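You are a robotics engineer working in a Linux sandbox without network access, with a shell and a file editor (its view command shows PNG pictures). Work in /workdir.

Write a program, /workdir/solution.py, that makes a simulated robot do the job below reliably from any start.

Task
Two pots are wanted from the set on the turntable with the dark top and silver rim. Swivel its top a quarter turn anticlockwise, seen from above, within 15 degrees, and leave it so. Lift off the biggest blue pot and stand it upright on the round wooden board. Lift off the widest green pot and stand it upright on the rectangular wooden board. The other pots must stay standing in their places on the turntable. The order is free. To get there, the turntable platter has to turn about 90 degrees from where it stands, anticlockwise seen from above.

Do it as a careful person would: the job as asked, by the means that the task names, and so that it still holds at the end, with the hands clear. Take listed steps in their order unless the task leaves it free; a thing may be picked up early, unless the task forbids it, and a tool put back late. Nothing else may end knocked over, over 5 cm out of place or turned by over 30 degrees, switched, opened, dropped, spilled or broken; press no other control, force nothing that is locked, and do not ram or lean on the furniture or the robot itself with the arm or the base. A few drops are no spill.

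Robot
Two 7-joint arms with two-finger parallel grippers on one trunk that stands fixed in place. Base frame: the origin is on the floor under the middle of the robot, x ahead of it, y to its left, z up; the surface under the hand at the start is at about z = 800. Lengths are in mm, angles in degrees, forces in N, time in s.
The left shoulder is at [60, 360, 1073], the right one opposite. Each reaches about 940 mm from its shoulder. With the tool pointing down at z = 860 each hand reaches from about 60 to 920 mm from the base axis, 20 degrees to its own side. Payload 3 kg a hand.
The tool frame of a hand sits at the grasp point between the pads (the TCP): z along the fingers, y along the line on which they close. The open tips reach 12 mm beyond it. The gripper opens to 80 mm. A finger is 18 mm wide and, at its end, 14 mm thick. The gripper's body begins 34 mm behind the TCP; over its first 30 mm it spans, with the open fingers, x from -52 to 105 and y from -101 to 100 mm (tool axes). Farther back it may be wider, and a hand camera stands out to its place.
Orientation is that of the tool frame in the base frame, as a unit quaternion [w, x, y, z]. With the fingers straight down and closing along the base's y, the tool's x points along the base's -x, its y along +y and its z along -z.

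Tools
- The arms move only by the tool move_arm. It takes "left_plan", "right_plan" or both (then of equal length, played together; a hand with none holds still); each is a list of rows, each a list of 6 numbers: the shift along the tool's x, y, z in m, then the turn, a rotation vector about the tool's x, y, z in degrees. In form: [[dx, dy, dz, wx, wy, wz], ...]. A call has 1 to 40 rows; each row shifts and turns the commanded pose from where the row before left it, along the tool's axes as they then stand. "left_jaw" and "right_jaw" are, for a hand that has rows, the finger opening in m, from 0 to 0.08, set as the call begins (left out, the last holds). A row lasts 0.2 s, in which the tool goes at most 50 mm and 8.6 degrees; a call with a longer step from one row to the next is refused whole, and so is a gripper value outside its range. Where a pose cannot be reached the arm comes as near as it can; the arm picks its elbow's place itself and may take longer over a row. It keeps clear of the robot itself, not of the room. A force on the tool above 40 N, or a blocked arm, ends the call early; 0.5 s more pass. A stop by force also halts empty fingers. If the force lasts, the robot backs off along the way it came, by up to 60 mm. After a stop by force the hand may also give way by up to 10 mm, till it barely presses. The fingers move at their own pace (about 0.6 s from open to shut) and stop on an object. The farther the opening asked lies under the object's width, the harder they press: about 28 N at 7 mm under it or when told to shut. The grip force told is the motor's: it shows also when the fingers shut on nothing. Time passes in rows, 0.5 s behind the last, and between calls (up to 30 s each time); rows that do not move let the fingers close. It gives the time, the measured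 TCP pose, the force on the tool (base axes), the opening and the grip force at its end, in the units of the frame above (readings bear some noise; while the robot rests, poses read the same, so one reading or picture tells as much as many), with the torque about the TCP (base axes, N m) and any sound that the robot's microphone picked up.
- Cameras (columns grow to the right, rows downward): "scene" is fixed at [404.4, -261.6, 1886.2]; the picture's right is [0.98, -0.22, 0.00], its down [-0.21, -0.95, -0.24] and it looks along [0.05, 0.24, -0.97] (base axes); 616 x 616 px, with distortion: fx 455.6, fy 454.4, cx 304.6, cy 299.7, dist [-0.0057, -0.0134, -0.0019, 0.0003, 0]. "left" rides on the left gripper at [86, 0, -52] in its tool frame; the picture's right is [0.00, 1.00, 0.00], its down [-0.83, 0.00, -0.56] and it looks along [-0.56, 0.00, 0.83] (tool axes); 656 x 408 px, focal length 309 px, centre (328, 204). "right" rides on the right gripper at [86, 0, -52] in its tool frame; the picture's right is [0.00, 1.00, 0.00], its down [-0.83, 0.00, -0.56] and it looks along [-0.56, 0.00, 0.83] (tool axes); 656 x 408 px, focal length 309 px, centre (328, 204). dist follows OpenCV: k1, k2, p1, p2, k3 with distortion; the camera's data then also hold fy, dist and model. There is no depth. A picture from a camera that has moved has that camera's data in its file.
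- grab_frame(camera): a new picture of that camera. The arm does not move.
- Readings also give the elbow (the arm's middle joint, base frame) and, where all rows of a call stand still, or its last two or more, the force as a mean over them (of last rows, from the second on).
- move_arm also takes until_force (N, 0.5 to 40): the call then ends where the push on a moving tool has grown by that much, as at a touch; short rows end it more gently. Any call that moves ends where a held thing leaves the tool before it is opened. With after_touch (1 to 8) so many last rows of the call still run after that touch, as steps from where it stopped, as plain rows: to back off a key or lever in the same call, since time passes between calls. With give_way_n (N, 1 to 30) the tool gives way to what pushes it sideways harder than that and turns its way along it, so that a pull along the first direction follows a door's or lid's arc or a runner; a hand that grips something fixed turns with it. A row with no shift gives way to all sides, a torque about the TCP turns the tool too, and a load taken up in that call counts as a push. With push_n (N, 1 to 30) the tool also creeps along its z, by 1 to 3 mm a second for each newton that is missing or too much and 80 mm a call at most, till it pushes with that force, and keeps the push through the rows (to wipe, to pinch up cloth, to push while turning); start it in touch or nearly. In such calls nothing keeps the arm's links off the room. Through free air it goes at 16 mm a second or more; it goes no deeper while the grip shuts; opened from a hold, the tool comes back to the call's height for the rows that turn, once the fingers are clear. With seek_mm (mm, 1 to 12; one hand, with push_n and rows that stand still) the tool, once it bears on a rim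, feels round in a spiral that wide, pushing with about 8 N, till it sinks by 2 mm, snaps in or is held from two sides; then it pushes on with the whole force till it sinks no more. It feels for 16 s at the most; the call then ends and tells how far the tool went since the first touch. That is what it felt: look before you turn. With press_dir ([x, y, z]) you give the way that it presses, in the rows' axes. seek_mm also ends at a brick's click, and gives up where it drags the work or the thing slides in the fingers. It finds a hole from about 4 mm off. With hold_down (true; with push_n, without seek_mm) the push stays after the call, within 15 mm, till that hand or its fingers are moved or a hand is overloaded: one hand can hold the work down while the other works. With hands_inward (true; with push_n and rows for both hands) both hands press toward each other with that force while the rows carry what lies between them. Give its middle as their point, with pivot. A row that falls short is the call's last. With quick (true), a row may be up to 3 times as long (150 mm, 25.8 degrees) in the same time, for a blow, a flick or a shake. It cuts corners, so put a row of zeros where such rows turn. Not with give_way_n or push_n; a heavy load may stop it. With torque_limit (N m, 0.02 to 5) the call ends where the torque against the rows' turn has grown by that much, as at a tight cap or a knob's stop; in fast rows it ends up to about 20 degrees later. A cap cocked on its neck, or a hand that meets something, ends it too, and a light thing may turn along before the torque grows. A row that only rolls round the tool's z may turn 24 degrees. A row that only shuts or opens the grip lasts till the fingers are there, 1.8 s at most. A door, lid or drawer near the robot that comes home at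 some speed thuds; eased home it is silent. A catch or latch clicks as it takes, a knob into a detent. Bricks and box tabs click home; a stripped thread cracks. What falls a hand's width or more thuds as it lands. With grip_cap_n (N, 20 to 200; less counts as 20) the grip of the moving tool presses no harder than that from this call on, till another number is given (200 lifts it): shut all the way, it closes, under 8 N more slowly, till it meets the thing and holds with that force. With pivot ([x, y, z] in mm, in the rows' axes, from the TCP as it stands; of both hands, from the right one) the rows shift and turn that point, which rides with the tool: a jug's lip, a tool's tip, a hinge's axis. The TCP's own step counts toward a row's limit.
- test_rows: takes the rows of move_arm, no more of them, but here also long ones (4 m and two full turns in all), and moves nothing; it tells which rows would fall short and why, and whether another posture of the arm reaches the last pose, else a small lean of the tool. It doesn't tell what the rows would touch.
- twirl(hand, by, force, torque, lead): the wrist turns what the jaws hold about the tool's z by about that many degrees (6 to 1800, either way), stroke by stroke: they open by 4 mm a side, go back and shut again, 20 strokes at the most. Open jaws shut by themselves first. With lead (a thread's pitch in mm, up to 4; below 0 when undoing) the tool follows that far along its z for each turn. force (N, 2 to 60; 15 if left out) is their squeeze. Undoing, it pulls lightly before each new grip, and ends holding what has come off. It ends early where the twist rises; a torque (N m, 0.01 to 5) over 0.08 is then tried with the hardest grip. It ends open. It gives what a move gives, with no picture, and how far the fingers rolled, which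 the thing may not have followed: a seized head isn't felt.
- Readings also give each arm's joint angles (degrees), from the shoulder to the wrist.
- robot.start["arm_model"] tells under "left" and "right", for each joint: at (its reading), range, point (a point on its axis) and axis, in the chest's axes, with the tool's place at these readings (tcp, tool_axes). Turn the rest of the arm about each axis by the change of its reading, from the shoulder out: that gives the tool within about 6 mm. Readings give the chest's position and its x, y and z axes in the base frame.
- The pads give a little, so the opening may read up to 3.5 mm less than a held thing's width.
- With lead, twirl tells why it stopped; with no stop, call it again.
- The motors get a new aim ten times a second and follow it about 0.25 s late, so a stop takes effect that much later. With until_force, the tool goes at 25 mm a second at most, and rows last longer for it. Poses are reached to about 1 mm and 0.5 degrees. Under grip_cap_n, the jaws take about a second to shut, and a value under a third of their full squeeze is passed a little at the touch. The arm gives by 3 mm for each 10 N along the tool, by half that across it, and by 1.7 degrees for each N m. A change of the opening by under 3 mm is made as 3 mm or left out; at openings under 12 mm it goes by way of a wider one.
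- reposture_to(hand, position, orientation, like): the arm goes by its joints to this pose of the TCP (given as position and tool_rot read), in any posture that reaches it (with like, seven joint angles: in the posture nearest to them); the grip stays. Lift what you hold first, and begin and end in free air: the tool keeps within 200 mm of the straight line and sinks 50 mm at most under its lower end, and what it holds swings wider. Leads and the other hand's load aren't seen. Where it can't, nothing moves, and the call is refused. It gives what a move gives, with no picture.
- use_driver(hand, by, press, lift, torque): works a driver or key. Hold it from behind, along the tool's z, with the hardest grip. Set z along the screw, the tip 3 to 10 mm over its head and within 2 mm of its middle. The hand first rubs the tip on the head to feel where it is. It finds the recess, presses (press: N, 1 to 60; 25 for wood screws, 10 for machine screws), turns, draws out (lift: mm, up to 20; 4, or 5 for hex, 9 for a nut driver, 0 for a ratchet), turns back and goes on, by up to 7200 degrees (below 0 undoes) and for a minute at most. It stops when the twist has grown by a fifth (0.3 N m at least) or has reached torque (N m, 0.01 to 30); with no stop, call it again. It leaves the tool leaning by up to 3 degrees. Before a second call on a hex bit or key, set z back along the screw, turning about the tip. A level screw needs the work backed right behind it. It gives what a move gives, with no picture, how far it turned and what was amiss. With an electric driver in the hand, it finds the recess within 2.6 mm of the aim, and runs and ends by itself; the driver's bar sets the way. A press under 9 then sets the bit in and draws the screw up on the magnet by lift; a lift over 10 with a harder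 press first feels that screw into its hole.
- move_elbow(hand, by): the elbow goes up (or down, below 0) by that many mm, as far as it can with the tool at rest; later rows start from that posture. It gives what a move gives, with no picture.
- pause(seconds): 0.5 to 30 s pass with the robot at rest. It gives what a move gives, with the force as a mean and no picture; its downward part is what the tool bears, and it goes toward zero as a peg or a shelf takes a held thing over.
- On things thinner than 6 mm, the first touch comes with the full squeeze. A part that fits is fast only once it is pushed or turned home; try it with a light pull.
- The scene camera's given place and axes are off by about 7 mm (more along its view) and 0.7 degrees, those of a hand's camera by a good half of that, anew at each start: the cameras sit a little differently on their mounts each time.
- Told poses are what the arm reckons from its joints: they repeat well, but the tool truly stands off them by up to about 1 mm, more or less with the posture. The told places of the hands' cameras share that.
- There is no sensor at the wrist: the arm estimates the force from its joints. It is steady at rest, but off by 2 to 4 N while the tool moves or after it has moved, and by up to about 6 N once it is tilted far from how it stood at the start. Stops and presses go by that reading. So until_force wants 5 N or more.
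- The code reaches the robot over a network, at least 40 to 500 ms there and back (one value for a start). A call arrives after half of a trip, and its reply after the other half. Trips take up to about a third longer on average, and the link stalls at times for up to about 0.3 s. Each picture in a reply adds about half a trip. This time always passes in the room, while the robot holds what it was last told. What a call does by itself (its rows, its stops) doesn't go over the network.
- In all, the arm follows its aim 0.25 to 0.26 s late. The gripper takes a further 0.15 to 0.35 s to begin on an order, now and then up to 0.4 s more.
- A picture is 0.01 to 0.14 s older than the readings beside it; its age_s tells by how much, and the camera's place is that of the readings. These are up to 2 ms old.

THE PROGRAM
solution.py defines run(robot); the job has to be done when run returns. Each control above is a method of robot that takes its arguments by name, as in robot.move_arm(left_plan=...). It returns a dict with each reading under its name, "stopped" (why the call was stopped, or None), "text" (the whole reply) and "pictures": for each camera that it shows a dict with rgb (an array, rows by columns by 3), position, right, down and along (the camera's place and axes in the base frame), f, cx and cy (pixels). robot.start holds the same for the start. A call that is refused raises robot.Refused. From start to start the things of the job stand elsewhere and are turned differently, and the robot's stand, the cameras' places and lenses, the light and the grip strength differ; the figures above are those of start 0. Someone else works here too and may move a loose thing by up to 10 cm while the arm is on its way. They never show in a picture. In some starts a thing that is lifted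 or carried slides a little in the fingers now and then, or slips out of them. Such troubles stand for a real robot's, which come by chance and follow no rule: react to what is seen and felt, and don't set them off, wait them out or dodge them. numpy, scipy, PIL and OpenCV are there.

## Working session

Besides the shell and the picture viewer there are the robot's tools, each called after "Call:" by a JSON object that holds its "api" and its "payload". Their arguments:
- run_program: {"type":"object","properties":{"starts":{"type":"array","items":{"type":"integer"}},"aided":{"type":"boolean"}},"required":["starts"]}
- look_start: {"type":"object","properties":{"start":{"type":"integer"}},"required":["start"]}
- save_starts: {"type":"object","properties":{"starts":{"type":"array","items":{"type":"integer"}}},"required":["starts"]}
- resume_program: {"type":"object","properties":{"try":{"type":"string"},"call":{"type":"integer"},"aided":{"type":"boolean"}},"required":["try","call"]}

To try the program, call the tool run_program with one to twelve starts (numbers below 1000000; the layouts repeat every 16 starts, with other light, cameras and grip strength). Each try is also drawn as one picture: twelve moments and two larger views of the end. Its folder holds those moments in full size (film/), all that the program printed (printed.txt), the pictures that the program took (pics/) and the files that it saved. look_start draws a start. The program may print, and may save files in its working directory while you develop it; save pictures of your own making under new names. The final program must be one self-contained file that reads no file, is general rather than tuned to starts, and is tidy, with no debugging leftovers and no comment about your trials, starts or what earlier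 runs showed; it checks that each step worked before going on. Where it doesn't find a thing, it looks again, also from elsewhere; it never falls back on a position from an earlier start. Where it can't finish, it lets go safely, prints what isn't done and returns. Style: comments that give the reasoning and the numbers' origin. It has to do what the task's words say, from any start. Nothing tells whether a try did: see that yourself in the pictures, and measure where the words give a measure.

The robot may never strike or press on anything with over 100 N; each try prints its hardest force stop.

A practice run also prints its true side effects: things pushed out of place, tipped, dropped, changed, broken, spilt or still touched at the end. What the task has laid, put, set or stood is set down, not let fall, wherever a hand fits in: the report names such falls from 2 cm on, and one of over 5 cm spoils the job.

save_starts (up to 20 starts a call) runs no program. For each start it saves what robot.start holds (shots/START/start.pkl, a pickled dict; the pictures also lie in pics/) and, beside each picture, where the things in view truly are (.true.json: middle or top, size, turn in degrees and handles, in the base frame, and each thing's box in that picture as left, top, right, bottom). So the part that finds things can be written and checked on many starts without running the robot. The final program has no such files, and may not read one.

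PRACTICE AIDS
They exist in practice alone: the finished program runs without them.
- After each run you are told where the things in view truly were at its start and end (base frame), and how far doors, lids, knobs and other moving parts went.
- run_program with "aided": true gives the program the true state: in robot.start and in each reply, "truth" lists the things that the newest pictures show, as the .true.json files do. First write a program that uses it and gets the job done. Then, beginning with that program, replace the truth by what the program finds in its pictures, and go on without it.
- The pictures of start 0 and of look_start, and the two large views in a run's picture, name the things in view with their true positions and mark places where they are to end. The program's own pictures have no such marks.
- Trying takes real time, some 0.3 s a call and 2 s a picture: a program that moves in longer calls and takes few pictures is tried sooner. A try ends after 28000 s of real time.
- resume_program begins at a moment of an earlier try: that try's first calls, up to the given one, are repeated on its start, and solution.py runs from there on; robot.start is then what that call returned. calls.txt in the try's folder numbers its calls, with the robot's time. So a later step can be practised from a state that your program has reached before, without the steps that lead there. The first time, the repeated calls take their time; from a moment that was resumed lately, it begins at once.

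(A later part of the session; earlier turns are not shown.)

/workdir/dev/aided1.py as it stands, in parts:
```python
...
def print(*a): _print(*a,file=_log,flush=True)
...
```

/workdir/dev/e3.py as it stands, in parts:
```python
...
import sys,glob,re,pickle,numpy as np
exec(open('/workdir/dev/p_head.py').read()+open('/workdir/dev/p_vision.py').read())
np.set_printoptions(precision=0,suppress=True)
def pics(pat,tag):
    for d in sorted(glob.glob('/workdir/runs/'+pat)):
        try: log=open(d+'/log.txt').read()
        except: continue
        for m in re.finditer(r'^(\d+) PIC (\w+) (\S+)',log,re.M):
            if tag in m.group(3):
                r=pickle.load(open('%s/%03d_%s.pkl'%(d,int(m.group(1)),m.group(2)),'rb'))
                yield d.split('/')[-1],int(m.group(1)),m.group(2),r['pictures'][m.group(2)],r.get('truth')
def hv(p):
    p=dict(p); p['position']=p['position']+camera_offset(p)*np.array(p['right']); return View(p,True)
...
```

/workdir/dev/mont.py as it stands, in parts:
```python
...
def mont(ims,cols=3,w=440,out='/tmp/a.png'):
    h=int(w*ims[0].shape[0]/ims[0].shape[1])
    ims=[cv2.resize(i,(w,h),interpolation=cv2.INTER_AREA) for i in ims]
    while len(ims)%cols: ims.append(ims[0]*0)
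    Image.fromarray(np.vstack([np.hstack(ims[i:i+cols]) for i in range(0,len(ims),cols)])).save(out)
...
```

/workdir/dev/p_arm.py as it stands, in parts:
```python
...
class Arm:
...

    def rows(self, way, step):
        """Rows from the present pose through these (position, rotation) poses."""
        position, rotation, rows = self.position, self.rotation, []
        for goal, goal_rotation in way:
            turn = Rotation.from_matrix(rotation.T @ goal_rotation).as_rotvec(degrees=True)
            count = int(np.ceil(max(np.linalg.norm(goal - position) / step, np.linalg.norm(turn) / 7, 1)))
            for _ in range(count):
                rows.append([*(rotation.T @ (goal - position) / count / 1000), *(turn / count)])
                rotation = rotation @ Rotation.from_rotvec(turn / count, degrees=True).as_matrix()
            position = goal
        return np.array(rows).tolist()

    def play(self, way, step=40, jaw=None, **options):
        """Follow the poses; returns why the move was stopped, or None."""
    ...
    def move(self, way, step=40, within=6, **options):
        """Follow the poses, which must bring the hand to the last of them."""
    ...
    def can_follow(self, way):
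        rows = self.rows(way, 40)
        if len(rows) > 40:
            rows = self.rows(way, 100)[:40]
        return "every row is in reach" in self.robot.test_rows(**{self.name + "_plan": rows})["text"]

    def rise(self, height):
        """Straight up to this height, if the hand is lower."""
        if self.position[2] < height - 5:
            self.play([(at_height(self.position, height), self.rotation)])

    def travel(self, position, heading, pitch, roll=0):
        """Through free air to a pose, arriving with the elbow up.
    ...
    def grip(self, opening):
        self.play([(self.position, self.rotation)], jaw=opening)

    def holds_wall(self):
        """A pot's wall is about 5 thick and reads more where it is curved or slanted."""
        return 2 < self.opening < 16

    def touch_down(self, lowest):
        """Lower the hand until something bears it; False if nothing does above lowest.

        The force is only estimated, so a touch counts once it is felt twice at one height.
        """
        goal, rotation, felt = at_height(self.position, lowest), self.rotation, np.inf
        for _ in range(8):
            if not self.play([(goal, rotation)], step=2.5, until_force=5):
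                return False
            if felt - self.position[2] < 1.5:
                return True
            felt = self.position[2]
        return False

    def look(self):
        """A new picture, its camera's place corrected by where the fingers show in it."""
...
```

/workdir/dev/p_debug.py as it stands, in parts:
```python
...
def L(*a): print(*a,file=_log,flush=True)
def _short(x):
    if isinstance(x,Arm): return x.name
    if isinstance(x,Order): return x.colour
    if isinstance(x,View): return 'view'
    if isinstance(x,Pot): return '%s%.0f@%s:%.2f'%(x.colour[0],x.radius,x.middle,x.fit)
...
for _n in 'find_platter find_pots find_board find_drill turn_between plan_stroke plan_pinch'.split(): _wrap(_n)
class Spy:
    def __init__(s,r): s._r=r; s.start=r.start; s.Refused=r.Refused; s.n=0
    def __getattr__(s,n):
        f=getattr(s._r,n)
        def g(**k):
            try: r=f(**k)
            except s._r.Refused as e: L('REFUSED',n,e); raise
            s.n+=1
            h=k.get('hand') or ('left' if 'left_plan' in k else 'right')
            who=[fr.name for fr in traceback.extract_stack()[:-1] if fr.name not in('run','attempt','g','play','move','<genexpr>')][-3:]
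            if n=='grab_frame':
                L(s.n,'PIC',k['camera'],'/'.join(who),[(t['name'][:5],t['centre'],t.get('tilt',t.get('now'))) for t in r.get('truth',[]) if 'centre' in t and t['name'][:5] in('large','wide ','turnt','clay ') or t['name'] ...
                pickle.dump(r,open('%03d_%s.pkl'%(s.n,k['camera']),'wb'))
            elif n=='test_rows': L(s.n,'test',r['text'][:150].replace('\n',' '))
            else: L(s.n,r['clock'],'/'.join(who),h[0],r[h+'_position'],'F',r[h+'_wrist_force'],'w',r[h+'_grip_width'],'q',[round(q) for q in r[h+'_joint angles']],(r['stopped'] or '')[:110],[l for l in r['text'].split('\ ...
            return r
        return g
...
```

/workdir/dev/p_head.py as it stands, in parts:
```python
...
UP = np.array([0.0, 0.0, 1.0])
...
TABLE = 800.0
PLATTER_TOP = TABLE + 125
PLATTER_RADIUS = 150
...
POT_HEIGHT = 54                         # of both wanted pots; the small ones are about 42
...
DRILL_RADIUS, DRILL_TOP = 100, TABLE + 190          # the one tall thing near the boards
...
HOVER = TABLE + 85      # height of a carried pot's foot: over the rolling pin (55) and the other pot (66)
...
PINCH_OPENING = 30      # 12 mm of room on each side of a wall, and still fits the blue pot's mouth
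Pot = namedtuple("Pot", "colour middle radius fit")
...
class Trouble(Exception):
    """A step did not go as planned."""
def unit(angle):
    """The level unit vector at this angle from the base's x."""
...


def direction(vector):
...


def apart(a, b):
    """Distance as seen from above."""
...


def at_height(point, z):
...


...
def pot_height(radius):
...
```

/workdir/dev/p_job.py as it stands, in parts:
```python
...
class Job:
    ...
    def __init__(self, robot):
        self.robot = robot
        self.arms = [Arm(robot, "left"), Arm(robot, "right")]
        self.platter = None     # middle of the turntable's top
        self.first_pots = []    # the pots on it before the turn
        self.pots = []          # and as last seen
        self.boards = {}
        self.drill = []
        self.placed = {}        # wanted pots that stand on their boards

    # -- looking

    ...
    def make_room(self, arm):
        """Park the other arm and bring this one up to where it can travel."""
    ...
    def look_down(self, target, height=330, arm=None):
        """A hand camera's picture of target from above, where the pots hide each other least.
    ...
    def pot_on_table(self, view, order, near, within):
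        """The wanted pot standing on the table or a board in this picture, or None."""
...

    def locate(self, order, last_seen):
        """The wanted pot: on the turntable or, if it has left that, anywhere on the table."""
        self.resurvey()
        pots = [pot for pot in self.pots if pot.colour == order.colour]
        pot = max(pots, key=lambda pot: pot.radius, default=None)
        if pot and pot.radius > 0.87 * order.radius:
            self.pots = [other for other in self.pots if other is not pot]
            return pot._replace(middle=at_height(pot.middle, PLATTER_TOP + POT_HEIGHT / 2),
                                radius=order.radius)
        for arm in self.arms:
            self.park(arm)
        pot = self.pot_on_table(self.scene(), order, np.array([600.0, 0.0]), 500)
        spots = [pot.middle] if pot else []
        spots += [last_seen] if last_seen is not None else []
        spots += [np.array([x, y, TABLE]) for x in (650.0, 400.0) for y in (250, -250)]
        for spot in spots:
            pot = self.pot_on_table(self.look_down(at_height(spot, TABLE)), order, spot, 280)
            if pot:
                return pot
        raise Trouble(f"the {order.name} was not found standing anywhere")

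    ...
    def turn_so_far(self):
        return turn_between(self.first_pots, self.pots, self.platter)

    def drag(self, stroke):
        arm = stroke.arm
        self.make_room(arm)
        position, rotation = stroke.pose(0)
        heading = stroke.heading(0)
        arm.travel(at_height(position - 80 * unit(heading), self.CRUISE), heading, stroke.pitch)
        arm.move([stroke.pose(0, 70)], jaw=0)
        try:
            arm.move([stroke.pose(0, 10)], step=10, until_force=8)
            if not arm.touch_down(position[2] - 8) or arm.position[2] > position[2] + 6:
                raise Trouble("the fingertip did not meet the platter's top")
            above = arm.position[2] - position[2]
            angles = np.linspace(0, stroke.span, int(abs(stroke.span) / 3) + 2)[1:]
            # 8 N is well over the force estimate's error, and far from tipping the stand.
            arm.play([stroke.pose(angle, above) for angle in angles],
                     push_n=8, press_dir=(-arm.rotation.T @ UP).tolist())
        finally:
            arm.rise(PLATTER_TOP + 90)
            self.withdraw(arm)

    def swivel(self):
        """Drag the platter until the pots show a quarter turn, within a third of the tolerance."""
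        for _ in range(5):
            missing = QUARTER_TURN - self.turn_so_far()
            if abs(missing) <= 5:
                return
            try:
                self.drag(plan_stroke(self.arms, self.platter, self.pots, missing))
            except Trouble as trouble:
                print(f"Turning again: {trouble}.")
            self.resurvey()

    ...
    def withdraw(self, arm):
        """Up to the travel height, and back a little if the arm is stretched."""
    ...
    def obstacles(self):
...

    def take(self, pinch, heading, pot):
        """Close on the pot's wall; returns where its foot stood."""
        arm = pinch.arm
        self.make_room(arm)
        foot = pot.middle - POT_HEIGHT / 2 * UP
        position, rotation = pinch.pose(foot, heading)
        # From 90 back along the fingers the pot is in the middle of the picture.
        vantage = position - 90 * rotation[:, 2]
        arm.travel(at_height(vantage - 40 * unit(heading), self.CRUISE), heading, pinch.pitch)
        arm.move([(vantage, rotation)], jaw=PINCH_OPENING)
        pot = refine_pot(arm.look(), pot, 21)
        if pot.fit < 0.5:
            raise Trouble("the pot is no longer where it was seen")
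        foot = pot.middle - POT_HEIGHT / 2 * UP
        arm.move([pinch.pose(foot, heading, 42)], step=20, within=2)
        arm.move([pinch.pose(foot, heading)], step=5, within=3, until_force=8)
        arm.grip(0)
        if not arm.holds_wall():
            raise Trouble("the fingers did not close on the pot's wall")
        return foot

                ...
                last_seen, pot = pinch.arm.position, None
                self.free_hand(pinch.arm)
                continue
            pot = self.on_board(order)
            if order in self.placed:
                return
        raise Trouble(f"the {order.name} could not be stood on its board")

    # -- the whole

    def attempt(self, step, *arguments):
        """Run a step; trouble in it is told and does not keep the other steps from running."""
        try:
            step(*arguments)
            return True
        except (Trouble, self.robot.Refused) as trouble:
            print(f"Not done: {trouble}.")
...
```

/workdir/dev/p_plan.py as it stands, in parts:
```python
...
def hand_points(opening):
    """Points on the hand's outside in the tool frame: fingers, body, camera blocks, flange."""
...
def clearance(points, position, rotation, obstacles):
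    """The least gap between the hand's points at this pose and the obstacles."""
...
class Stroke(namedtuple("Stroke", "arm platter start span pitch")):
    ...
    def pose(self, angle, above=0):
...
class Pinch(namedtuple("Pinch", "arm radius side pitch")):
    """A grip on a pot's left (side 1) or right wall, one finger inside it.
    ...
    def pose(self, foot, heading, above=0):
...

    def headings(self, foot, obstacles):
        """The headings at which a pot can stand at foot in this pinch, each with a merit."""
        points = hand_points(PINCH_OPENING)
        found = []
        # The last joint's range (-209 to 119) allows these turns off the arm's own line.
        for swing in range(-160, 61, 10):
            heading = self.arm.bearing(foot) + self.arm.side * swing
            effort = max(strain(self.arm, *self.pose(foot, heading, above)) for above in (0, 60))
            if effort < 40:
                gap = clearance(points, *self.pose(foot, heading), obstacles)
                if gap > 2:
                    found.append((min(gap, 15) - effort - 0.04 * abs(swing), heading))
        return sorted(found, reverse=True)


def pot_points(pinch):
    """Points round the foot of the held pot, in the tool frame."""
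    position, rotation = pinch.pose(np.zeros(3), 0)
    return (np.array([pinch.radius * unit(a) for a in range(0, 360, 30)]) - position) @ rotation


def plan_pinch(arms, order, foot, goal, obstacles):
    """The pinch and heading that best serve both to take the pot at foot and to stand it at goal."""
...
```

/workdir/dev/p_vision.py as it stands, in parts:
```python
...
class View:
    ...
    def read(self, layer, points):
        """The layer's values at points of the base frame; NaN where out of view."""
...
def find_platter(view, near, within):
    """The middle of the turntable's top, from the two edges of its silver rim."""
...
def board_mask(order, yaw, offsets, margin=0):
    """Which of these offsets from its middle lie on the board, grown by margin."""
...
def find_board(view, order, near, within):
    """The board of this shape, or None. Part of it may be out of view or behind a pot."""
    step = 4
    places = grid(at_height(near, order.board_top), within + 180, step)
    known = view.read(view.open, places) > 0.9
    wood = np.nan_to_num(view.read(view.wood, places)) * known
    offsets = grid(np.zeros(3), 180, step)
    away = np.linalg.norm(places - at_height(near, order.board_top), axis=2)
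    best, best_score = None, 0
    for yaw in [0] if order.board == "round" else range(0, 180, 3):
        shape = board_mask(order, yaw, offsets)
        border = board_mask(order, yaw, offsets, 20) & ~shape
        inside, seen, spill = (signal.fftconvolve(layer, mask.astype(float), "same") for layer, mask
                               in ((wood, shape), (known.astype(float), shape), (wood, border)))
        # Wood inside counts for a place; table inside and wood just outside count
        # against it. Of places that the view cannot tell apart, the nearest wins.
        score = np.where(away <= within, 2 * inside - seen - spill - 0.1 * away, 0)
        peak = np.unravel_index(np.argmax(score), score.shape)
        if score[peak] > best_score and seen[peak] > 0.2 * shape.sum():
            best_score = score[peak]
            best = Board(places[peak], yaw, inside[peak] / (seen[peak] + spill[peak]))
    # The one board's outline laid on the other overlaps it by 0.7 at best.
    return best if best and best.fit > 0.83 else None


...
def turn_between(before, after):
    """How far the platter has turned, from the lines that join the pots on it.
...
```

View /tmp/a.png

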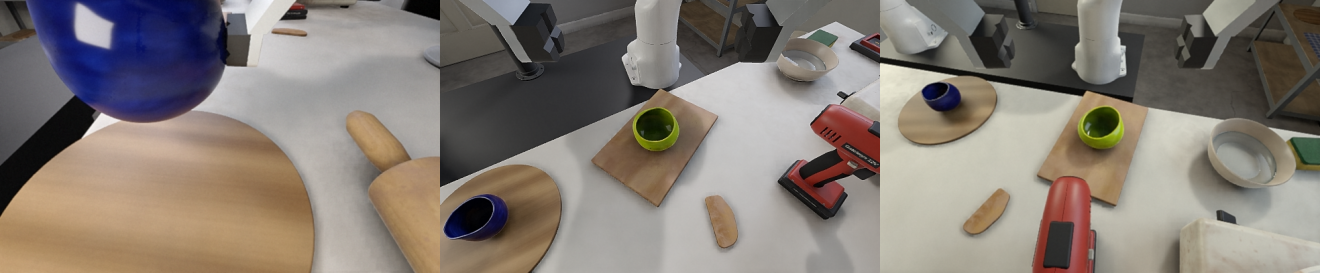

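```bash
cd /workdir; python3 - <<'E'
p='dev/p_vision.py'; s=open(p).read()
s=s.replace('best.fit > 0.83','best.fit > 0.78')
open(p,'w').write(s)

p='dev/p_arm.py'; s=open(p).read()
s=s.replace('''    def holds_wall(self):''','''    def ease_shut(self):
        """Shut in the gripper's smallest steps.

        The pads swing a pot square to them. At full speed that swing would
        flick a neighbour across the smooth platter.
        """
        for opening in range(PINCH_OPENING - 6, -1, -3):
            self.grip(opening)

    def holds_wall(self):''')
s=s.replace('''        The force is only estimated, so a touch counts once it is felt twice at one height.
''','''        The force is only estimated, so a touch counts once it is felt twice at one height.
        At 1.5 a row the arm runs on by 2 before it stops.
''').replace('step=2.5, until_force=5','step=1.5, until_force=5')
s=s.replace('''        rows = self.rows(way, 40)
        if len(rows) > 40:
            rows = self.rows(way, 100)[:40]
        return''','''        rows = self.rows(way, step=200, sweep=30)   # a test takes long rows, but only 40
        return''')
s=s.replace('def rows(self, way, step):','def rows(self, way, step, sweep=7):').replace('''            count = int(np.ceil(max(np.linalg.norm(goal - position) / step, np.linalg.norm(turn) / 7, 1)))
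''','''            shift = goal - position
            count = int(np.ceil(max(np.linalg.norm(shift) / step, np.linalg.norm(turn) / sweep, 1)))
''').replace('rotation.T @ (goal - position) / count','rotation.T @ shift / count')
open(p,'w').write(s)

p='dev/p_plan.py'; s=open(p).read()
i=s.index('def pot_points')
s=s[:i]+'''def plan_pinch(arms, order, foot, goal, obstacles, failed):
    """The pinch and heading that best serve both to take the pot at foot and to stand it at goal."""
    plans = []
    for arm, side, pitch in itertools.product(arms, (1, -1), range(0, 41, 5)):
        pinch = Pinch(arm, order.radius, side, pitch)
        take, put = pinch.headings(foot, obstacles), pinch.headings(goal, obstacles)
        if take and put:
            # Less pitch means a deeper, surer grip; one like a failed one is a worse bet.
            doubt = sum(other.arm is arm and other.side == side for other in failed)
            plans.append((take[0][0] + put[0][0] - 0.3 * pitch - 8 * doubt, pinch, take[0][1]))
    if not plans:
        raise Trouble(f"no grip on the {order.name} is free and within reach")
    return max(plans, key=lambda plan: plan[0])[1:]


def plan_carry(pinch, foot, heading, goal, platter, obstacles):
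    """A way for the held pot from foot to above goal, as poses, and the heading it arrives with."""
    if foot[2] > TABLE + 50:
        # Over the other pots, then off the platter on the robot's side.
        high = PLATTER_TOP + POT_HEIGHT + 12
        start = [at_height(foot, high), at_height(platter - (PLATTER_RADIUS + 70) * unit(0), high)]
    else:
        start = [at_height(foot, HOVER)]
    points = np.vstack([hand_points(0), pinch.pot_points()])
    # Low over the table, so that a slip is a short fall; over the top if something is in the way.
    for height, (_, arrival) in itertools.product((HOVER, DRILL_TOP + 20),
                                                  pinch.headings(goal, obstacles)[:6]):
        way = [pinch.pose(point, heading) for point in start]
        for part in np.linspace(0, 1, 11):
            point = start[-1] + part * (goal - start[-1])
            z = max(height, np.interp(part, (0, 0.3), (start[-1][2], height)))
            way.append(pinch.pose(at_height(point, z), heading + part * (arrival - heading)))
        if (all(clearance(points, *pose, obstacles) > 10 for pose in way[len(start):])
                and pinch.arm.can_follow(way)):
            return way, arrival
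    raise Trouble("there is no free way to the board")


def elbow_room(pot, others):
    """A shift of up to 4, about the error of a pot's measured place, away from its close neighbours."""
    push = np.zeros(3)
    for other in others:
        gap = apart(pot.middle, other.middle) - pot.radius - other.radius
        push += np.interp(gap, (5, 20), (1, 0)) * unit(direction(pot.middle - other.middle))
    return 4 * push / max(np.linalg.norm(push), 1)


'''
s=s.replace('''    def headings(self, foot, obstacles):''','''    def pot_points(self):
        """Points round the foot of the held pot, in the tool frame."""
        position, rotation = self.pose(np.zeros(3), 0)
        return (np.array([self.radius * unit(a) for a in range(0, 360, 30)]) - position) @ rotation

    def headings(self, foot, obstacles):''')
open(p,'w').write(s)

p='dev/p_job.py'; s=open(p).read()
s=s.replace('turn_between(self.first_pots, self.pots, self.platter)','turn_between(self.first_pots, self.pots)')
i=s.index('    def take(self'); j=s.index('    # -- the whole')
s=s[:i]+'''    def approach(self, pinch, heading, pot):
        """Bring the open fingers just over the pot's wall; returns the pot as seen from there."""
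        arm = pinch.arm
        self.make_room(arm)
        position, rotation = pinch.pose(foot_of(pot), heading)
        # From 90 back along the fingers the pot is in the middle of the picture.
        vantage = position - 90 * rotation[:, 2]
        arm.travel(at_height(vantage - 40 * unit(heading), self.CRUISE), heading, pinch.pitch)
        arm.move([(vantage, rotation)], jaw=PINCH_OPENING)
        pot = refine_pot(arm.look(), pot, 21)
        if pot.fit > 0.5:
            arm.move([pinch.pose(foot_of(pot), heading, 42)], step=20, within=2)
            # Someone may have moved it meanwhile.
            again = refine_pot(arm.look(), pot, 21)
            if again.fit > 0.4 and apart(again.middle, pot.middle) < 8:
                return pot
        raise Trouble("the pot is no longer where it was seen")

    def take(self, pinch, heading, pot):
        """Close on the pot's wall, aiming so that the jaws draw it away from its neighbours."""
        arm = pinch.arm
        arm.move([pinch.pose(foot_of(pot), heading)], step=4, within=3, until_force=8)
        arm.play([pinch.pose(foot_of(pot) + elbow_room(pot, self.pots), heading)], step=2)
        arm.ease_shut()
        if not arm.holds_wall():
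            raise Trouble("the fingers did not close on the pot's wall")

    def aim_at_board(self, order, pinch, heading):
        """Centre the held pot over its board, which someone may have moved by up to 100."""
        arm = pinch.arm
        for _ in range(4):
            if not arm.holds_wall():
                raise Trouble("the pot slipped out of the fingers")
            expected = self.boards[order].middle
            board = find_board(arm.look(), order, expected, 140)
            if board is None:
                arm.rise(arm.position[2] + 80)      # a wider view
                continue
            self.boards[order] = board
            options = [option for _, option in pinch.headings(board.middle, self.obstacles())]
            if not options:
                break
            heading = min(options, key=lambda option: abs(option - heading))
            foot = at_height(board.middle, arm.position[2] - pinch.height)
            arm.move([pinch.pose(foot, heading)], step=25)
            if apart(board.middle, expected) < 35:
                return heading
        raise Trouble(f"the {order.board} board is not seen within reach under the pot")

    def set_down(self, order, pinch, foot, heading):
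        """Stand the held pot at foot. The fingers open only once it is borne."""
        arm = pinch.arm
        # The pot may have slid down or tilted in the fingers, so the feeling starts 25 early.
        arm.move([pinch.pose(foot, heading, 25)], step=15)
        if not arm.touch_down(pinch.pose(foot, heading, -15)[0][2]):
            raise Trouble("the pot met nothing to stand on")
        self.let_go(order, pinch, foot, heading)

    def let_go(self, order, pinch, foot, heading):
        """Open, draw the fingers out upward, and see that the pot has stayed behind.

        A pot that rocks upright can put its incurved lip over the inner pad.
        So that finger goes to the middle of the mouth, as far as there is room outside.
        """
        arm = pinch.arm
        low, rotation = arm.position, arm.rotation
        widths = [width for width in np.linspace(PINCH_OPENING, 2 * order.radius - 32, 4)
                  if clearance(hand_points(width), low, rotation, self.obstacles()) > 2]
        for opening in (15, max(widths, default=PINCH_OPENING)):
            arm.grip(opening)
        pot = Pot(order.colour, foot + POT_HEIGHT / 2 * UP, order.radius, 0)
        for _ in range(2):
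            arm.play([(arm.position + 70 * UP, rotation)], step=8)
            if refine_pot(arm.look(), pot, 24).fit > 0.5:
                return
            # If it hangs on the finger, standing it down and moving inward unhooks it.
            arm.touch_down(low[2])
            arm.play([(arm.position - 8 * unit(heading + 90 * pinch.side), rotation)], step=2)
            arm.touch_down(low[2])

    def put_back(self, order, pinch, foot, heading, way):
        """After trouble with the pot in hand: back along the way, and stand it where it stood."""
        arm = pinch.arm
        try:
            if apart(arm.position, way[0][0]) > 20:
                nearest = np.argmin([np.linalg.norm(pose[0] - arm.position) for pose in way])
                arm.rise(way[nearest][0][2])
                arm.move(way[nearest::-1], step=20)
            self.set_down(order, pinch, foot, heading)
        except Trouble:
            if arm.holds_wall():
                arm.touch_down(TABLE + 20)
            arm.grip(PINCH_OPENING)

    def transfer(self, order, pinch, heading, pot):
        """One try at bringing the pot to its board. The hand ends empty and clear in any case."""
        arm, way = pinch.arm, None
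        try:
            pot = self.approach(pinch, heading, pot)
            way, arrival = plan_carry(pinch, foot_of(pot), heading, self.boards[order].middle,
                                      self.platter, self.obstacles())
            self.take(pinch, heading, pot)
            arm.move(way[:1], step=12)
            arm.move(way[1:], step=30)
            arrival = self.aim_at_board(order, pinch, arrival)
            self.set_down(order, pinch, self.boards[order].middle, arrival)
        except Trouble:
            if way and arm.holds_wall():
                self.put_back(order, pinch, foot_of(pot), heading, way)
            else:
                arm.grip(PINCH_OPENING)
            raise
        finally:
            self.last_grip[order] = arm.position
            arm.rise(arm.position[2] + 50, step=10)
            self.withdraw(arm)

    def on_board(self, order):
        """Look whether the pot stands upright with all of its foot on its board."""
        self.placed.pop(order, None)
        for height in (330, 450):
            view = self.look_down(self.boards[order].middle, height)
            board = self.boards[order] = (find_board(view, order, self.boards[order].middle, 140)
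                                          or self.boards[order])
            pot = self.pot_on_table(view, order, board.middle, 200)
            if pot and board_mask(order, board.yaw, pot.middle - board.middle, -order.radius):
                self.placed[order] = pot
                return True
        return False

    def deliver(self, order):
        """Stand the pot on its board, unless it is seen there already."""
        if not self.boards[order]:
            raise Trouble(f"the {order.board} board was not found")
        failed = []
        while not (order in self.last_grip and self.on_board(order)):
            if len(failed) == 6:
                raise Trouble(f"the {order.name} could not be stood on its board")
            pot = self.locate(order)
            pinch, heading = plan_pinch(self.arms, order, foot_of(pot), self.boards[order].middle,
                                        self.obstacles(), failed)
            try:
                self.transfer(order, pinch, heading, pot)
            except Trouble as trouble:
                print(f"Trying the {order.name} again: {trouble}.")
            failed.append(pinch)

'''+s[j:]
s=s.replace('''        self.placed = {}        # wanted pots that stand on their boards
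''','''        self.placed = {}        # wanted pots that stand on their boards
        self.last_grip = {}     # where the hand was when it last had to do with each
''')
s=s.replace('def locate(self, order, last_seen):','def locate(self, order):').replace("spots += [last_seen] if last_seen is not None else []","spots += [self.last_grip[order]] if order in self.last_grip else []")
s=s.replace('''        arm.move([stroke.pose(0, 70)], jaw=0)
''','''        arm.move([stroke.pose(0, 70)], jaw=0)
        view = arm.look(); find_platter(view, self.platter, 120); [refine_pot(view, pot, 15) for pot in self.pots]
''')
s=s.replace('within a third of the tolerance','within half of the tolerance').replace('abs(missing) <= 5','abs(missing) <= 7.5')
open(p,'w').write(s)

p='dev/p_arm.py'; s=open(p).read()
s=s.replace('def rise(self, height):','def rise(self, height, step=40):').replace('self.play([(at_height(self.position, height), self.rotation)])','self.play([(at_height(self.position, height), self.rotation)], step)')
open(p,'w').write(s)
p='dev/p_head.py'; s=open(p).read()
s=s.rstrip()+'''


def foot_of(pot):
    return pot.middle - pot_height(pot.radius) / 2 * UP


'''
open(p,'w').write(s)
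p='dev/p_debug.py'; s=open(p).read()
s=s.replace("class Spy:",'''_rp=refine_pot
def refine_pot(view,pot,within):
    r=_rp(view,pot,within)
    if within: L('  refine',_short(r))
    return r
class Spy:''')
s=s.replace("            else: L(s.n,r['clock']","            elif who[-2:]==['ease_shut','grip'] and k[h+'_jaw']>0: pass\n            else: L(s.n,r['clock']")
open(p,'w').write(s)
E
bash dev/build.sh dbg
```

```text
(no output)
```

Call:
{"api": "run_program", "payload": {"starts": [24,29,28,16,17,18]}}

```text
start 24: the program ran to its end; ended at 185 s after 92 calls; force stops 0; side effects: none; picture: runs/012_start24/film.png
truly, at the start (base frame, mm): turntable platter middle [830.0, 0.0, 919.0], turned to -0.0 degrees (shut 0.0, open 90.0); large round pot middle [857.0, 104.0, 952.0], turned -98.0 degrees; wooden bat middle [324.0, -16.0, 804.0], turned 11.0 degrees; wide round pot middle [929.0, -7.0, 952.0], turned 172.0 degrees; clay board top [312.0, 305.0, 812.0], turned -18.0 degrees; drill clutch ring middle [613.0, 409.0, 958.0], turned to 320.4 degrees (shut 0.0, open 320.0); drill chuck with its bit middle [650.0, 415.0, 958.0], turned to 0.0 degrees (shut 0.0, open 90.0); cordless drill middle [558.0, 399.0, 893.0], turned 10.0 degrees; small round pot middle [749.0, -74.0, 946.0], turned -98.0 degrees; small round pot middle [768.0, -22.0, 946.0], turned -98.0 degrees; slant-mouthed pot middle [808.0, -69.0, 943.0], turned -98.0 degrees; cut-out clay disc middle [600.0, -310.0, 809.0], turned -90.0 degrees; scrap dish middle [600.0, -330.0, 818.0], turned -90.0 degrees; rolling pin middle [485.0, -340.0, 828.0], turned -90.0 degrees; cut-out clay disc middle [580.0, -330.0, 809.0], turned -90.0 degrees; wooden rib middle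 [530.0, 223.0, 803.0], turned -20.0 degrees
truly, at the end (base frame, mm): turntable platter middle [830.0, 0.0, 919.0], turned to 90.5 degrees (shut 0.0, open 90.0); large round pot middle [323.0, -22.0, 835.0], turned -41.0 degrees; wooden bat middle [324.0, -16.0, 804.0], turned 11.0 degrees; wide round pot middle [306.0, 309.0, 839.0], turned 126.0 degrees; clay board top [312.0, 305.0, 812.0], turned -18.0 degrees; wheel speed dial middle [470.0, 622.0, 854.0], turned to 0.0 degrees (shut 0.0, open 240.0); water bowl middle [320.0, 680.0, 831.0], turned -90.0 degrees; drill clutch ring middle [613.0, 409.0, 958.0], turned to 320.4 degrees (shut 0.0, open 320.0)
truly, parts that move: turntable platter turns from 0 (shut) to 90 (open) degrees: -0 at the start, -0.1 to 91 on the way, 90.5 at the end; drill clutch ring turns from 0 (shut) to 320 (open) degrees: 320.4 at the start, 320.4 to 320.4 on the way, 320.4 at the end; drill chuck with its bit turns from 0 (shut) to 90 (open) degrees: 0 at the start, 0 to 0 on the way, 0 at the end; wheel speed dial turns from 0 (shut) to 240 (open) degrees: 0 at the start, 0 to 0 on the way, 0 at the end; drill direction selector slides from -4 (shut) to 4 (open) mm: 4 at the start, 4 to 4 on the way, 4 at the end; drill trigger slides from 0 (shut) to 8 (open) mm: -0 at the start, -0 to -0 on the way, -0 at the end
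The biggest blue pot stands on the round board.
The widest green pot stands on the rectangular board.
The turntable has turned by 90 degrees.

start 29: the program ran to its end; ended at 193 s after 92 calls; force stops 0; side effects: none; picture: runs/012_start29/film.png
truly, at the start (base frame, mm): turntable platter middle [830.0, -100.0, 919.0], turned to -0.0 degrees (shut 0.0, open 90.0); large round pot middle [857.0, 4.0, 952.0], turned -98.0 degrees; wooden bat middle [313.0, -138.0, 804.0], turned 93.0 degrees; wide round pot middle [934.0, -150.0, 952.0], turned 168.0 degrees; clay board top [313.0, 207.0, 812.0], turned -48.0 degrees; drill chuck with its bit middle [650.0, 315.0, 958.0], turned to 0.0 degrees (shut 0.0, open 90.0); drill clutch ring middle [613.0, 308.0, 958.0], turned to 320.4 degrees (shut 0.0, open 320.0); small round pot middle [749.0, -174.0, 946.0], turned -98.0 degrees; cordless drill middle [558.0, 299.0, 893.0], turned 10.0 degrees; small round pot middle [768.0, -123.0, 946.0], turned -98.0 degrees; slant-mouthed pot middle [808.0, -169.0, 943.0], turned -98.0 degrees; small round pot middle [814.0, -54.0, 946.0], turned -98.0 degrees; wooden rib middle [530.0, 122.0, 803.0], turned -20.0 degrees; cut-out clay disc middle [600.0, -410.0, 809.0], turned -90.0 degrees; scrap dish middle [600.0, -430.0, 818.0], turned -90.0 degrees; cut-out clay disc middle [580.0, -430.0, 809.0], turned -90.0 degrees
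truly, at the end (base frame, mm): turntable platter middle [830.0, -100.0, 919.0], turned to 92.6 degrees (shut 0.0, open 90.0); large round pot middle [320.0, -145.0, 835.0], turned -59.0 degrees; wooden bat middle [313.0, -138.0, 804.0], turned 93.0 degrees; wide round pot middle [317.0, 210.0, 839.0], turned -74.0 degrees; clay board top [313.0, 207.0, 812.0], turned -48.0 degrees; wheel speed dial middle [470.0, 522.0, 854.0], turned to 0.0 degrees (shut 0.0, open 240.0)
truly, parts that move: turntable platter turns from 0 (shut) to 90 (open) degrees: -0 at the start, -0 to 92.6 on the way, 92.6 at the end; drill chuck with its bit turns from 0 (shut) to 90 (open) degrees: 0 at the start, 0 to 0 on the way, 0 at the end; drill clutch ring turns from 0 (shut) to 320 (open) degrees: 320.4 at the start, 320.4 to 320.4 on the way, 320.4 at the end; wheel speed dial turns from 0 (shut) to 240 (open) degrees: 0 at the start, 0 to 0 on the way, 0 at the end; wheel direction switch slides from 0 (shut) to 12 (open) mm: -0 at the start, -0 to -0 on the way, -0 at the end; wheel power switch slides from 0 (shut) to 12 (open) mm: -0 at the start, -0 to -0 on the way, -0 at the end; drill direction selector slides from -4 (shut) to 4 (open) mm: 4 at the start, 4 to 4 on the way, 4 at the end; drill trigger slides from 0 (shut) to 8 (open) mm: -0 at the start, -0 to -0 on the way, -0 at the end
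The biggest blue pot stands on the round board.
The widest green pot stands on the rectangular board.
The turntable has turned by 92 degrees.

start 28: the program ran to its end; ended at 180 s after 94 calls; force stops 0; side effects: none; picture: runs/012_start28/film.png
truly, at the start (base frame, mm): turntable platter middle [830.0, 50.0, 919.0], turned to -0.0 degrees (shut 0.0, open 90.0); large round pot middle [857.0, 154.0, 952.0], turned -98.0 degrees; wooden bat middle [313.0, -102.0, 804.0], turned -9.0 degrees; wide round pot middle [931.0, -13.0, 952.0], turned -2.0 degrees; clay board top [334.0, 338.0, 812.0], turned 66.0 degrees; drill clutch ring middle [613.0, 459.0, 958.0], turned to 320.4 degrees (shut 0.0, open 320.0); drill chuck with its bit middle [650.0, 465.0, 958.0], turned to 0.0 degrees (shut 0.0, open 90.0); cordless drill middle [558.0, 449.0, 893.0], turned 10.0 degrees; small round pot middle [749.0, -24.0, 946.0], turned -98.0 degrees; small round pot middle [768.0, 28.0, 946.0], turned -98.0 degrees; rolling pin middle [485.0, -290.0, 828.0], turned -90.0 degrees; cut-out clay disc middle [600.0, -260.0, 809.0], turned -90.0 degrees; cut-out clay disc middle [580.0, -280.0, 809.0], turned -90.0 degrees; slant-mouthed pot middle [808.0, -19.0, 943.0], turned -98.0 degrees; scrap dish middle [600.0, -280.0, 818.0], turned -90.0 degrees; wooden rib middle [530.0, 273.0, 803.0], turned -20.0 degrees
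truly, at the end (base frame, mm): turntable platter middle [830.0, 50.0, 919.0], turned to 92.5 degrees (shut 0.0, open 90.0); large round pot middle [310.0, -97.0, 835.0], turned -53.0 degrees; wooden bat middle [313.0, -102.0, 804.0], turned -9.0 degrees; wide round pot middle [328.0, 336.0, 839.0], turned -57.0 degrees; clay board top [334.0, 338.0, 812.0], turned 66.0 degrees; water spray bottle trigger middle [430.0, -901.0, 980.0], turned to -0.0 degrees (shut 0.0, open 20.0); wheel speed dial middle [470.0, 672.0, 854.0], turned to 0.0 degrees (shut 0.0, open 240.0); drill clutch ring middle [613.0, 459.0, 958.0], turned to 320.4 degrees (shut 0.0, open 320.0); water bowl middle [320.0, 730.0, 831.0], turned -90.0 degrees
truly, parts that move: turntable platter turns from 0 (shut) to 90 (open) degrees: -0 at the start, -0.1 to 92.5 on the way, 92.5 at the end; drill clutch ring turns from 0 (shut) to 320 (open) degrees: 320.4 at the start, 320.4 to 320.4 on the way, 320.4 at the end; drill chuck with its bit turns from 0 (shut) to 90 (open) degrees: 0 at the start, 0 to 0 on the way, 0 at the end; wheel speed dial turns from 0 (shut) to 240 (open) degrees: 0 at the start, 0 to 0 on the way, 0 at the end; drill direction selector slides from -4 (shut) to 4 (open) mm: 4 at the start, 4 to 4 on the way, 4 at the end; drill trigger slides from 0 (shut) to 8 (open) mm: -0 at the start, -0 to -0 on the way, -0 at the end; water spray bottle trigger turns from 0 (shut) to 20 (open) degrees: -0 at the start, -0 to -0 on the way, -0 at the end
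The biggest blue pot stands on the round board.
The widest green pot stands on the rectangular board.
The turntable has turned by 92 degrees.

start 16: the program ran to its end; ended at 178 s after 93 calls; force stops 0; side effects: none; picture: runs/012_start16/film.png
truly, at the start (base frame, mm): turntable platter middle [880.0, 0.0, 919.0], turned to -0.0 degrees (shut 0.0, open 90.0); large round pot middle [907.0, 104.0, 952.0], turned -98.0 degrees; wooden bat middle [352.0, -175.0, 804.0], turned 102.0 degrees; wide round pot middle [953.0, 33.0, 952.0], turned -98.0 degrees; clay board top [349.0, 169.0, 812.0], turned -106.0 degrees; drill clutch ring middle [663.0, 408.0, 958.0], turned to 320.4 degrees (shut 0.0, open 320.0); drill chuck with its bit middle [700.0, 415.0, 958.0], turned to 0.0 degrees (shut 0.0, open 90.0); rolling pin middle [535.0, -340.0, 828.0], turned -90.0 degrees; cordless drill middle [608.0, 399.0, 893.0], turned 10.0 degrees; small round pot middle [799.0, -74.0, 946.0], turned -98.0 degrees; cut-out clay disc middle [650.0, -310.0, 809.0], turned -90.0 degrees; cut-out clay disc middle [630.0, -330.0, 809.0], turned -90.0 degrees; scrap dish middle [650.0, -330.0, 818.0], turned -90.0 degrees; cut-out clay disc middle [670.0, -330.0, 809.0], turned -90.0 degrees; cut-out clay disc middle [650.0, -350.0, 809.0], turned -90.0 degrees; small round pot middle [818.0, -23.0, 946.0], turned -98.0 degrees
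truly, at the end (base frame, mm): turntable platter middle [880.0, 0.0, 919.0], turned to 95.8 degrees (shut 0.0, open 90.0); large round pot middle [347.0, -165.0, 835.0], turned -20.0 degrees; wooden bat middle [352.0, -175.0, 804.0], turned 102.0 degrees; wide round pot middle [351.0, 178.0, 839.0], turned -122.0 degrees; clay board top [349.0, 169.0, 812.0], turned -106.0 degrees; water bowl middle [370.0, 680.0, 831.0], turned -90.0 degrees; wheel speed dial middle [520.0, 622.0, 854.0], turned to 0.0 degrees (shut 0.0, open 240.0)
truly, parts that move: turntable platter turns from 0 (shut) to 90 (open) degrees: -0 at the start, -0 to 96 on the way, 95.8 at the end; drill clutch ring turns from 0 (shut) to 320 (open) degrees: 320.4 at the start, 320.4 to 320.4 on the way, 320.4 at the end; drill chuck with its bit turns from 0 (shut) to 90 (open) degrees: 0 at the start, 0 to 0 on the way, 0 at the end; wheel speed dial turns from 0 (shut) to 240 (open) degrees: 0 at the start, 0 to 0 on the way, 0 at the end; drill direction selector slides from -4 (shut) to 4 (open) mm: 4 at the start, 4 to 4 on the way, 4 at the end
The biggest blue pot stands on the round board.
The widest green pot stands on the rectangular board.
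The turntable has turned by 96 degrees.

start 17: the program ran to its end; ended at 196 s after 94 calls; force stops 0; side effects: none; picture: runs/012_start17/film.png
truly, at the start (base frame, mm): turntable platter middle [830.0, -50.0, 919.0], turned to -0.0 degrees (shut 0.0, open 90.0); large round pot middle [857.0, 54.0, 952.0], turned -98.0 degrees; wooden bat middle [299.0, -235.0, 804.0], turned 90.0 degrees; wide round pot middle [903.0, -17.0, 952.0], turned -98.0 degrees; clay board top [268.0, 222.0, 812.0], turned 88.0 degrees; drill clutch ring middle [613.0, 359.0, 958.0], turned to 320.4 degrees (shut 0.0, open 320.0); drill chuck with its bit middle [650.0, 365.0, 958.0], turned to 0.0 degrees (shut 0.0, open 90.0); cordless drill middle [558.0, 349.0, 893.0], turned 10.0 degrees; small round pot middle [749.0, -124.0, 946.0], turned -98.0 degrees; rolling pin middle [485.0, -390.0, 828.0], turned -90.0 degrees; cut-out clay disc middle [600.0, -360.0, 809.0], turned -90.0 degrees; cut-out clay disc middle [580.0, -380.0, 809.0], turned -90.0 degrees; scrap dish middle [600.0, -380.0, 818.0], turned -90.0 degrees; cut-out clay disc middle [620.0, -380.0, 809.0], turned -90.0 degrees; cut-out clay disc middle [600.0, -400.0, 809.0], turned -90.0 degrees; small round pot middle [768.0, -72.0, 946.0], turned -98.0 degrees
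truly, at the end (base frame, mm): turntable platter middle [830.0, -50.0, 919.0], turned to 92.9 degrees (shut 0.0, open 90.0); large round pot middle [291.0, -239.0, 835.0], turned -1.0 degrees; wooden bat middle [299.0, -235.0, 804.0], turned 90.0 degrees; wide round pot middle [267.0, 212.0, 839.0], turned 11.0 degrees; clay board top [268.0, 222.0, 812.0], turned 88.0 degrees; wheel speed dial middle [470.0, 572.0, 854.0], turned to 0.0 degrees (shut 0.0, open 240.0); water bowl middle [320.0, 630.0, 831.0], turned -90.0 degrees; wheel direction switch middle [471.0, 738.0, 850.0], slid to -0.0 (shut 0.0, open 12.0)
truly, parts that move: turntable platter turns from 0 (shut) to 90 (open) degrees: -0 at the start, -0 to 94 on the way, 92.9 at the end; drill clutch ring turns from 0 (shut) to 320 (open) degrees: 320.4 at the start, 320.4 to 320.4 on the way, 320.4 at the end; drill chuck with its bit turns from 0 (shut) to 90 (open) degrees: 0 at the start, 0 to 0 on the way, 0 at the end; wheel speed dial turns from 0 (shut) to 240 (open) degrees: 0 at the start, 0 to 0 on the way, 0 at the end; wheel direction switch slides from 0 (shut) to 12 (open) mm: -0 at the start, -0 to -0 on the way, -0 at the end; drill trigger slides from 0 (shut) to 8 (open) mm: -0 at the start, -0 to -0 on the way, -0 at the end; drill direction selector slides from -4 (shut) to 4 (open) mm: 4 at the start, 4 to 4 on the way, 4 at the end
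The biggest blue pot stands on the round board.
The widest green pot stands on the rectangular board.
The turntable has turned by 94 degrees.

start 18: the program ran to its end; ended at 188 s after 93 calls; force stops 0; side effects: none; picture: runs/012_start18/film.png
truly, at the start (base frame, mm): turntable platter middle [880.0, 0.0, 919.0], turned to -0.0 degrees (shut 0.0, open 90.0); large round pot middle [907.0, 104.0, 952.0], turned -98.0 degrees; wooden bat middle [375.0, -199.0, 804.0], turned 91.0 degrees; wide round pot middle [953.0, 33.0, 952.0], turned -98.0 degrees; clay board top [368.0, 203.0, 812.0], turned -81.0 degrees; drill direction selector middle [618.0, 405.0, 932.0], slid to 4.0 (shut -4.0, open 4.0); drill clutch ring middle [663.0, 409.0, 958.0], turned to 320.4 degrees (shut 0.0, open 320.0); wooden rib middle [580.0, 223.0, 803.0], turned -20.0 degrees; cordless drill middle [608.0, 399.0, 893.0], turned 10.0 degrees; clay board middle [368.0, 203.0, 806.0], turned -79.0 degrees; drill chuck with its bit middle [700.0, 415.0, 958.0], turned to 0.0 degrees (shut 0.0, open 90.0); rolling pin middle [535.0, -340.0, 828.0], turned -90.0 degrees; small round pot middle [799.0, -74.0, 946.0], turned -98.0 degrees; cut-out clay disc middle [630.0, -330.0, 809.0], turned -90.0 degrees; cut-out clay disc middle [650.0, -310.0, 809.0], turned -90.0 degrees; small round pot middle [818.0, -22.0, 946.0], turned -98.0 degrees
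truly, at the end (base frame, mm): turntable platter middle [880.0, 0.0, 919.0], turned to 84.4 degrees (shut 0.0, open 90.0); large round pot middle [379.0, -203.0, 835.0], turned -77.0 degrees; wooden bat middle [375.0, -199.0, 804.0], turned 91.0 degrees; wide round pot middle [362.0, 184.0, 839.0], turned -114.0 degrees; clay board top [368.0, 203.0, 812.0], turned -81.0 degrees; water bowl middle [370.0, 680.0, 831.0], turned -90.0 degrees; wheel speed dial middle [520.0, 622.0, 854.0], turned to 0.0 degrees (shut 0.0, open 240.0)
truly, parts that move: turntable platter turns from 0 (shut) to 90 (open) degrees: -0 at the start, -0 to 88.2 on the way, 84.4 at the end; drill direction selector slides from -4 (shut) to 4 (open) mm: 4 at the start, 4 to 4 on the way, 4 at the end; drill clutch ring turns from 0 (shut) to 320 (open) degrees: 320.4 at the start, 320.4 to 320.4 on the way, 320.4 at the end; drill chuck with its bit turns from 0 (shut) to 90 (open) degrees: 0 at the start, 0 to 0 on the way, 0 at the end; wheel speed dial turns from 0 (shut) to 240 (open) degrees: 0 at the start, 0 to 0 on the way, 0 at the end; drill trigger slides from 0 (shut) to 8 (open) mm: -0 at the start, -0 to -0 on the way, -0 at the end
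The biggest blue pot stands on the round board.
The widest green pot stands on the rectangular board.
The turntable has turned by 84 degrees.
```

```bash
cd /workdir; cp solution.py dev/sol_012_dbg.py; cat > dev/sm.py <<'E'
# one-line summaries of the steps in logs
import sys,glob,re
for d in sorted(glob.glob('/workdir/runs/'+sys.argv[1])):
    L=open(d+'/log.txt').read().split('\n'); out=[]; cur=''
    for i,l in enumerate(L):
        m=re.match(r'\d+ PIC \w+ (\S+)',l)
        if m: cur=m.group(1).split('/')[-2]; 
        if m and cur in('drag','let_go'): out.append('|'+cur)
        if l.startswith('  refine') and cur in('drag','approach','let_go'): out.append(l.split(':')[-1] if cur!='approach' else re.sub(r'[ .]+',' ',l.split('@')[1].split(']')[0][1:]).strip().rsplit(' ',1)[0]+':'+l.split(':')[-1])
        if l.startswith('  find_platter') and cur=='drag': out.append('pl'+l.split('s ',1)[1])
        if l.startswith('  plan_pinch'): out.append('\n    '+l.split('s ',1)[1])
        if l.startswith('  plan_stroke'): out.append(l.split('s ',1)[1])
        if l.startswith('  turn_between'): out.append('T'+l.split()[-1])
        if 'ease_shut' in l: out.append('w'+re.search(r' w (\S+)',l).group(1))
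        if 'stopped' in l and 'as much as was asked' not in l or 'REFUSED' in l or ('test' in l and 'every row' not in l): out.append('\n  !! '+l[:260]+'\n')
    print(d.split('/')[-1],' '.join(out))
E
python3 dev/sm.py '012*'
```

```text
012_start16 T0.00 (right [886.   0. 925.] 156 90.00 20) |drag pl([902.  -2. 925.] 0.51) 0.39 0.26 0.19 0.72 0.92 0.37 T93.50 
    ((left 38 -1 10) -25.30) 769 21:0.77 770 20:0.63 w6.4 |let_go 0.60 
    ((left 48.50 1 15) 9.30) 837 68:0.63 838 69:0.55 w6.7 |let_go 0.58 T96.00 T96.00
012_start17 T0.00 (right [835. -46. 925.] 140 90.00 12) |drag pl([888. -31. 925.] 0.42) 0.27 0.20 0.58 0.92 0.21 0.42 T93.50 
    ((left 38 -1 0) -59.87) 723 -23:0.59 725 -26:0.53 w6.2 |let_go 0.64 
    ((right 48.50 1 15) 57.43) 793 19:0.62 793 22:0.56 w8.4 |let_go 0.58 T94.00 T94.00
012_start18 T0.00 (right [875.  -1. 925.] 164 90.00 20) |drag pl([879.   4. 925.] 0.60) 0.49 0.23 0.29 0.72 0.77 0.52 T87.50 
    ((left 38 1 5) 5.64) 782 31:0.69 781 30:0.66 w5.8 |let_go 0.78 
    ((left 48.50 1 20) 0.64) 857 78:0.76 858 78:0.64 w6.4 |let_go 0.79 T84.50 T84.50
012_start24 T0.00 (right [830.  -1. 925.] 148 90.00 12) |drag pl([841.   8. 925.] 0.50) 0.47 0.63 0.45 0.35 0.56 0.51 T91.00 
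    ((left 38 1 0) -26.81) 725 26:0.82 725 26:0.63 w6.4 |let_go 0.77 
    ((left 48.50 1 30) -18.85) 838 98:0.81 839 97:0.81 w8.4 |let_go 0.78 T90.00 T90.00
012_start28 T0.00 (right [831.  53. 925.] 164 90.00 12) |drag pl([827.  48. 925.] 0.59) 0.36 0.40 0.64 0.79 0.49 0.74 T90.50 
    ((left 38 1 0) -23.09) 724 78:0.79 728 80:0.61 w6.2 |let_go 0.75 
    ((left 48.50 1 25) 5.77) 890 153:0.84 891 155:0.75 w9.2 |let_go 0.85 T92.50 T92.50
012_start29 T0.00 (right [ 827. -100.  925.] 156 90.00 12) |drag pl([831. -96. 925.] 0.58) 0.52 0.37 0.46 0.57 0.61 0.63 T88.00 
    ((left 38 1 5) -13.01) 732 -71:0.84 731 -71:0.86 w5.6 |let_go 0.97 
    ((right 48.50 1 40) 43.73) 889 2:0.76 890 7:0.58 w6.2 |let_go 0.75 T92.50 T92.50
```

```bash
cd /workdir; cat > /tmp/t.py <<'E'
import sys; sys.path.insert(0,'/workdir/dev')
from e3 import *; from mont import *
ims=[]
for run in ('012_start16','012_start17'):
    L=[x for x in pics(run,'approach')]+[x for x in pics(run,'let_go')]
    for k,col in ((0,'blue'),(2,'green'),(5,'green')):
        d,n,c,p,t=L[k]; v=hv(p)
        ims.append(p['rgb'][::-1,::-1]); 
    for k,col in ((0,'blue'),(2,'green'),(5,'green')):
        d,n,c,p,t=L[k]; v=hv(p)
        ims.append(np.dstack([np.clip(v.chroma[col]*200,0,255).astype(np.uint8)]*3)[::-1,::-1])
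mont(ims,3,420)
E
python3 /tmp/t.py
```

```text
(no output)
```

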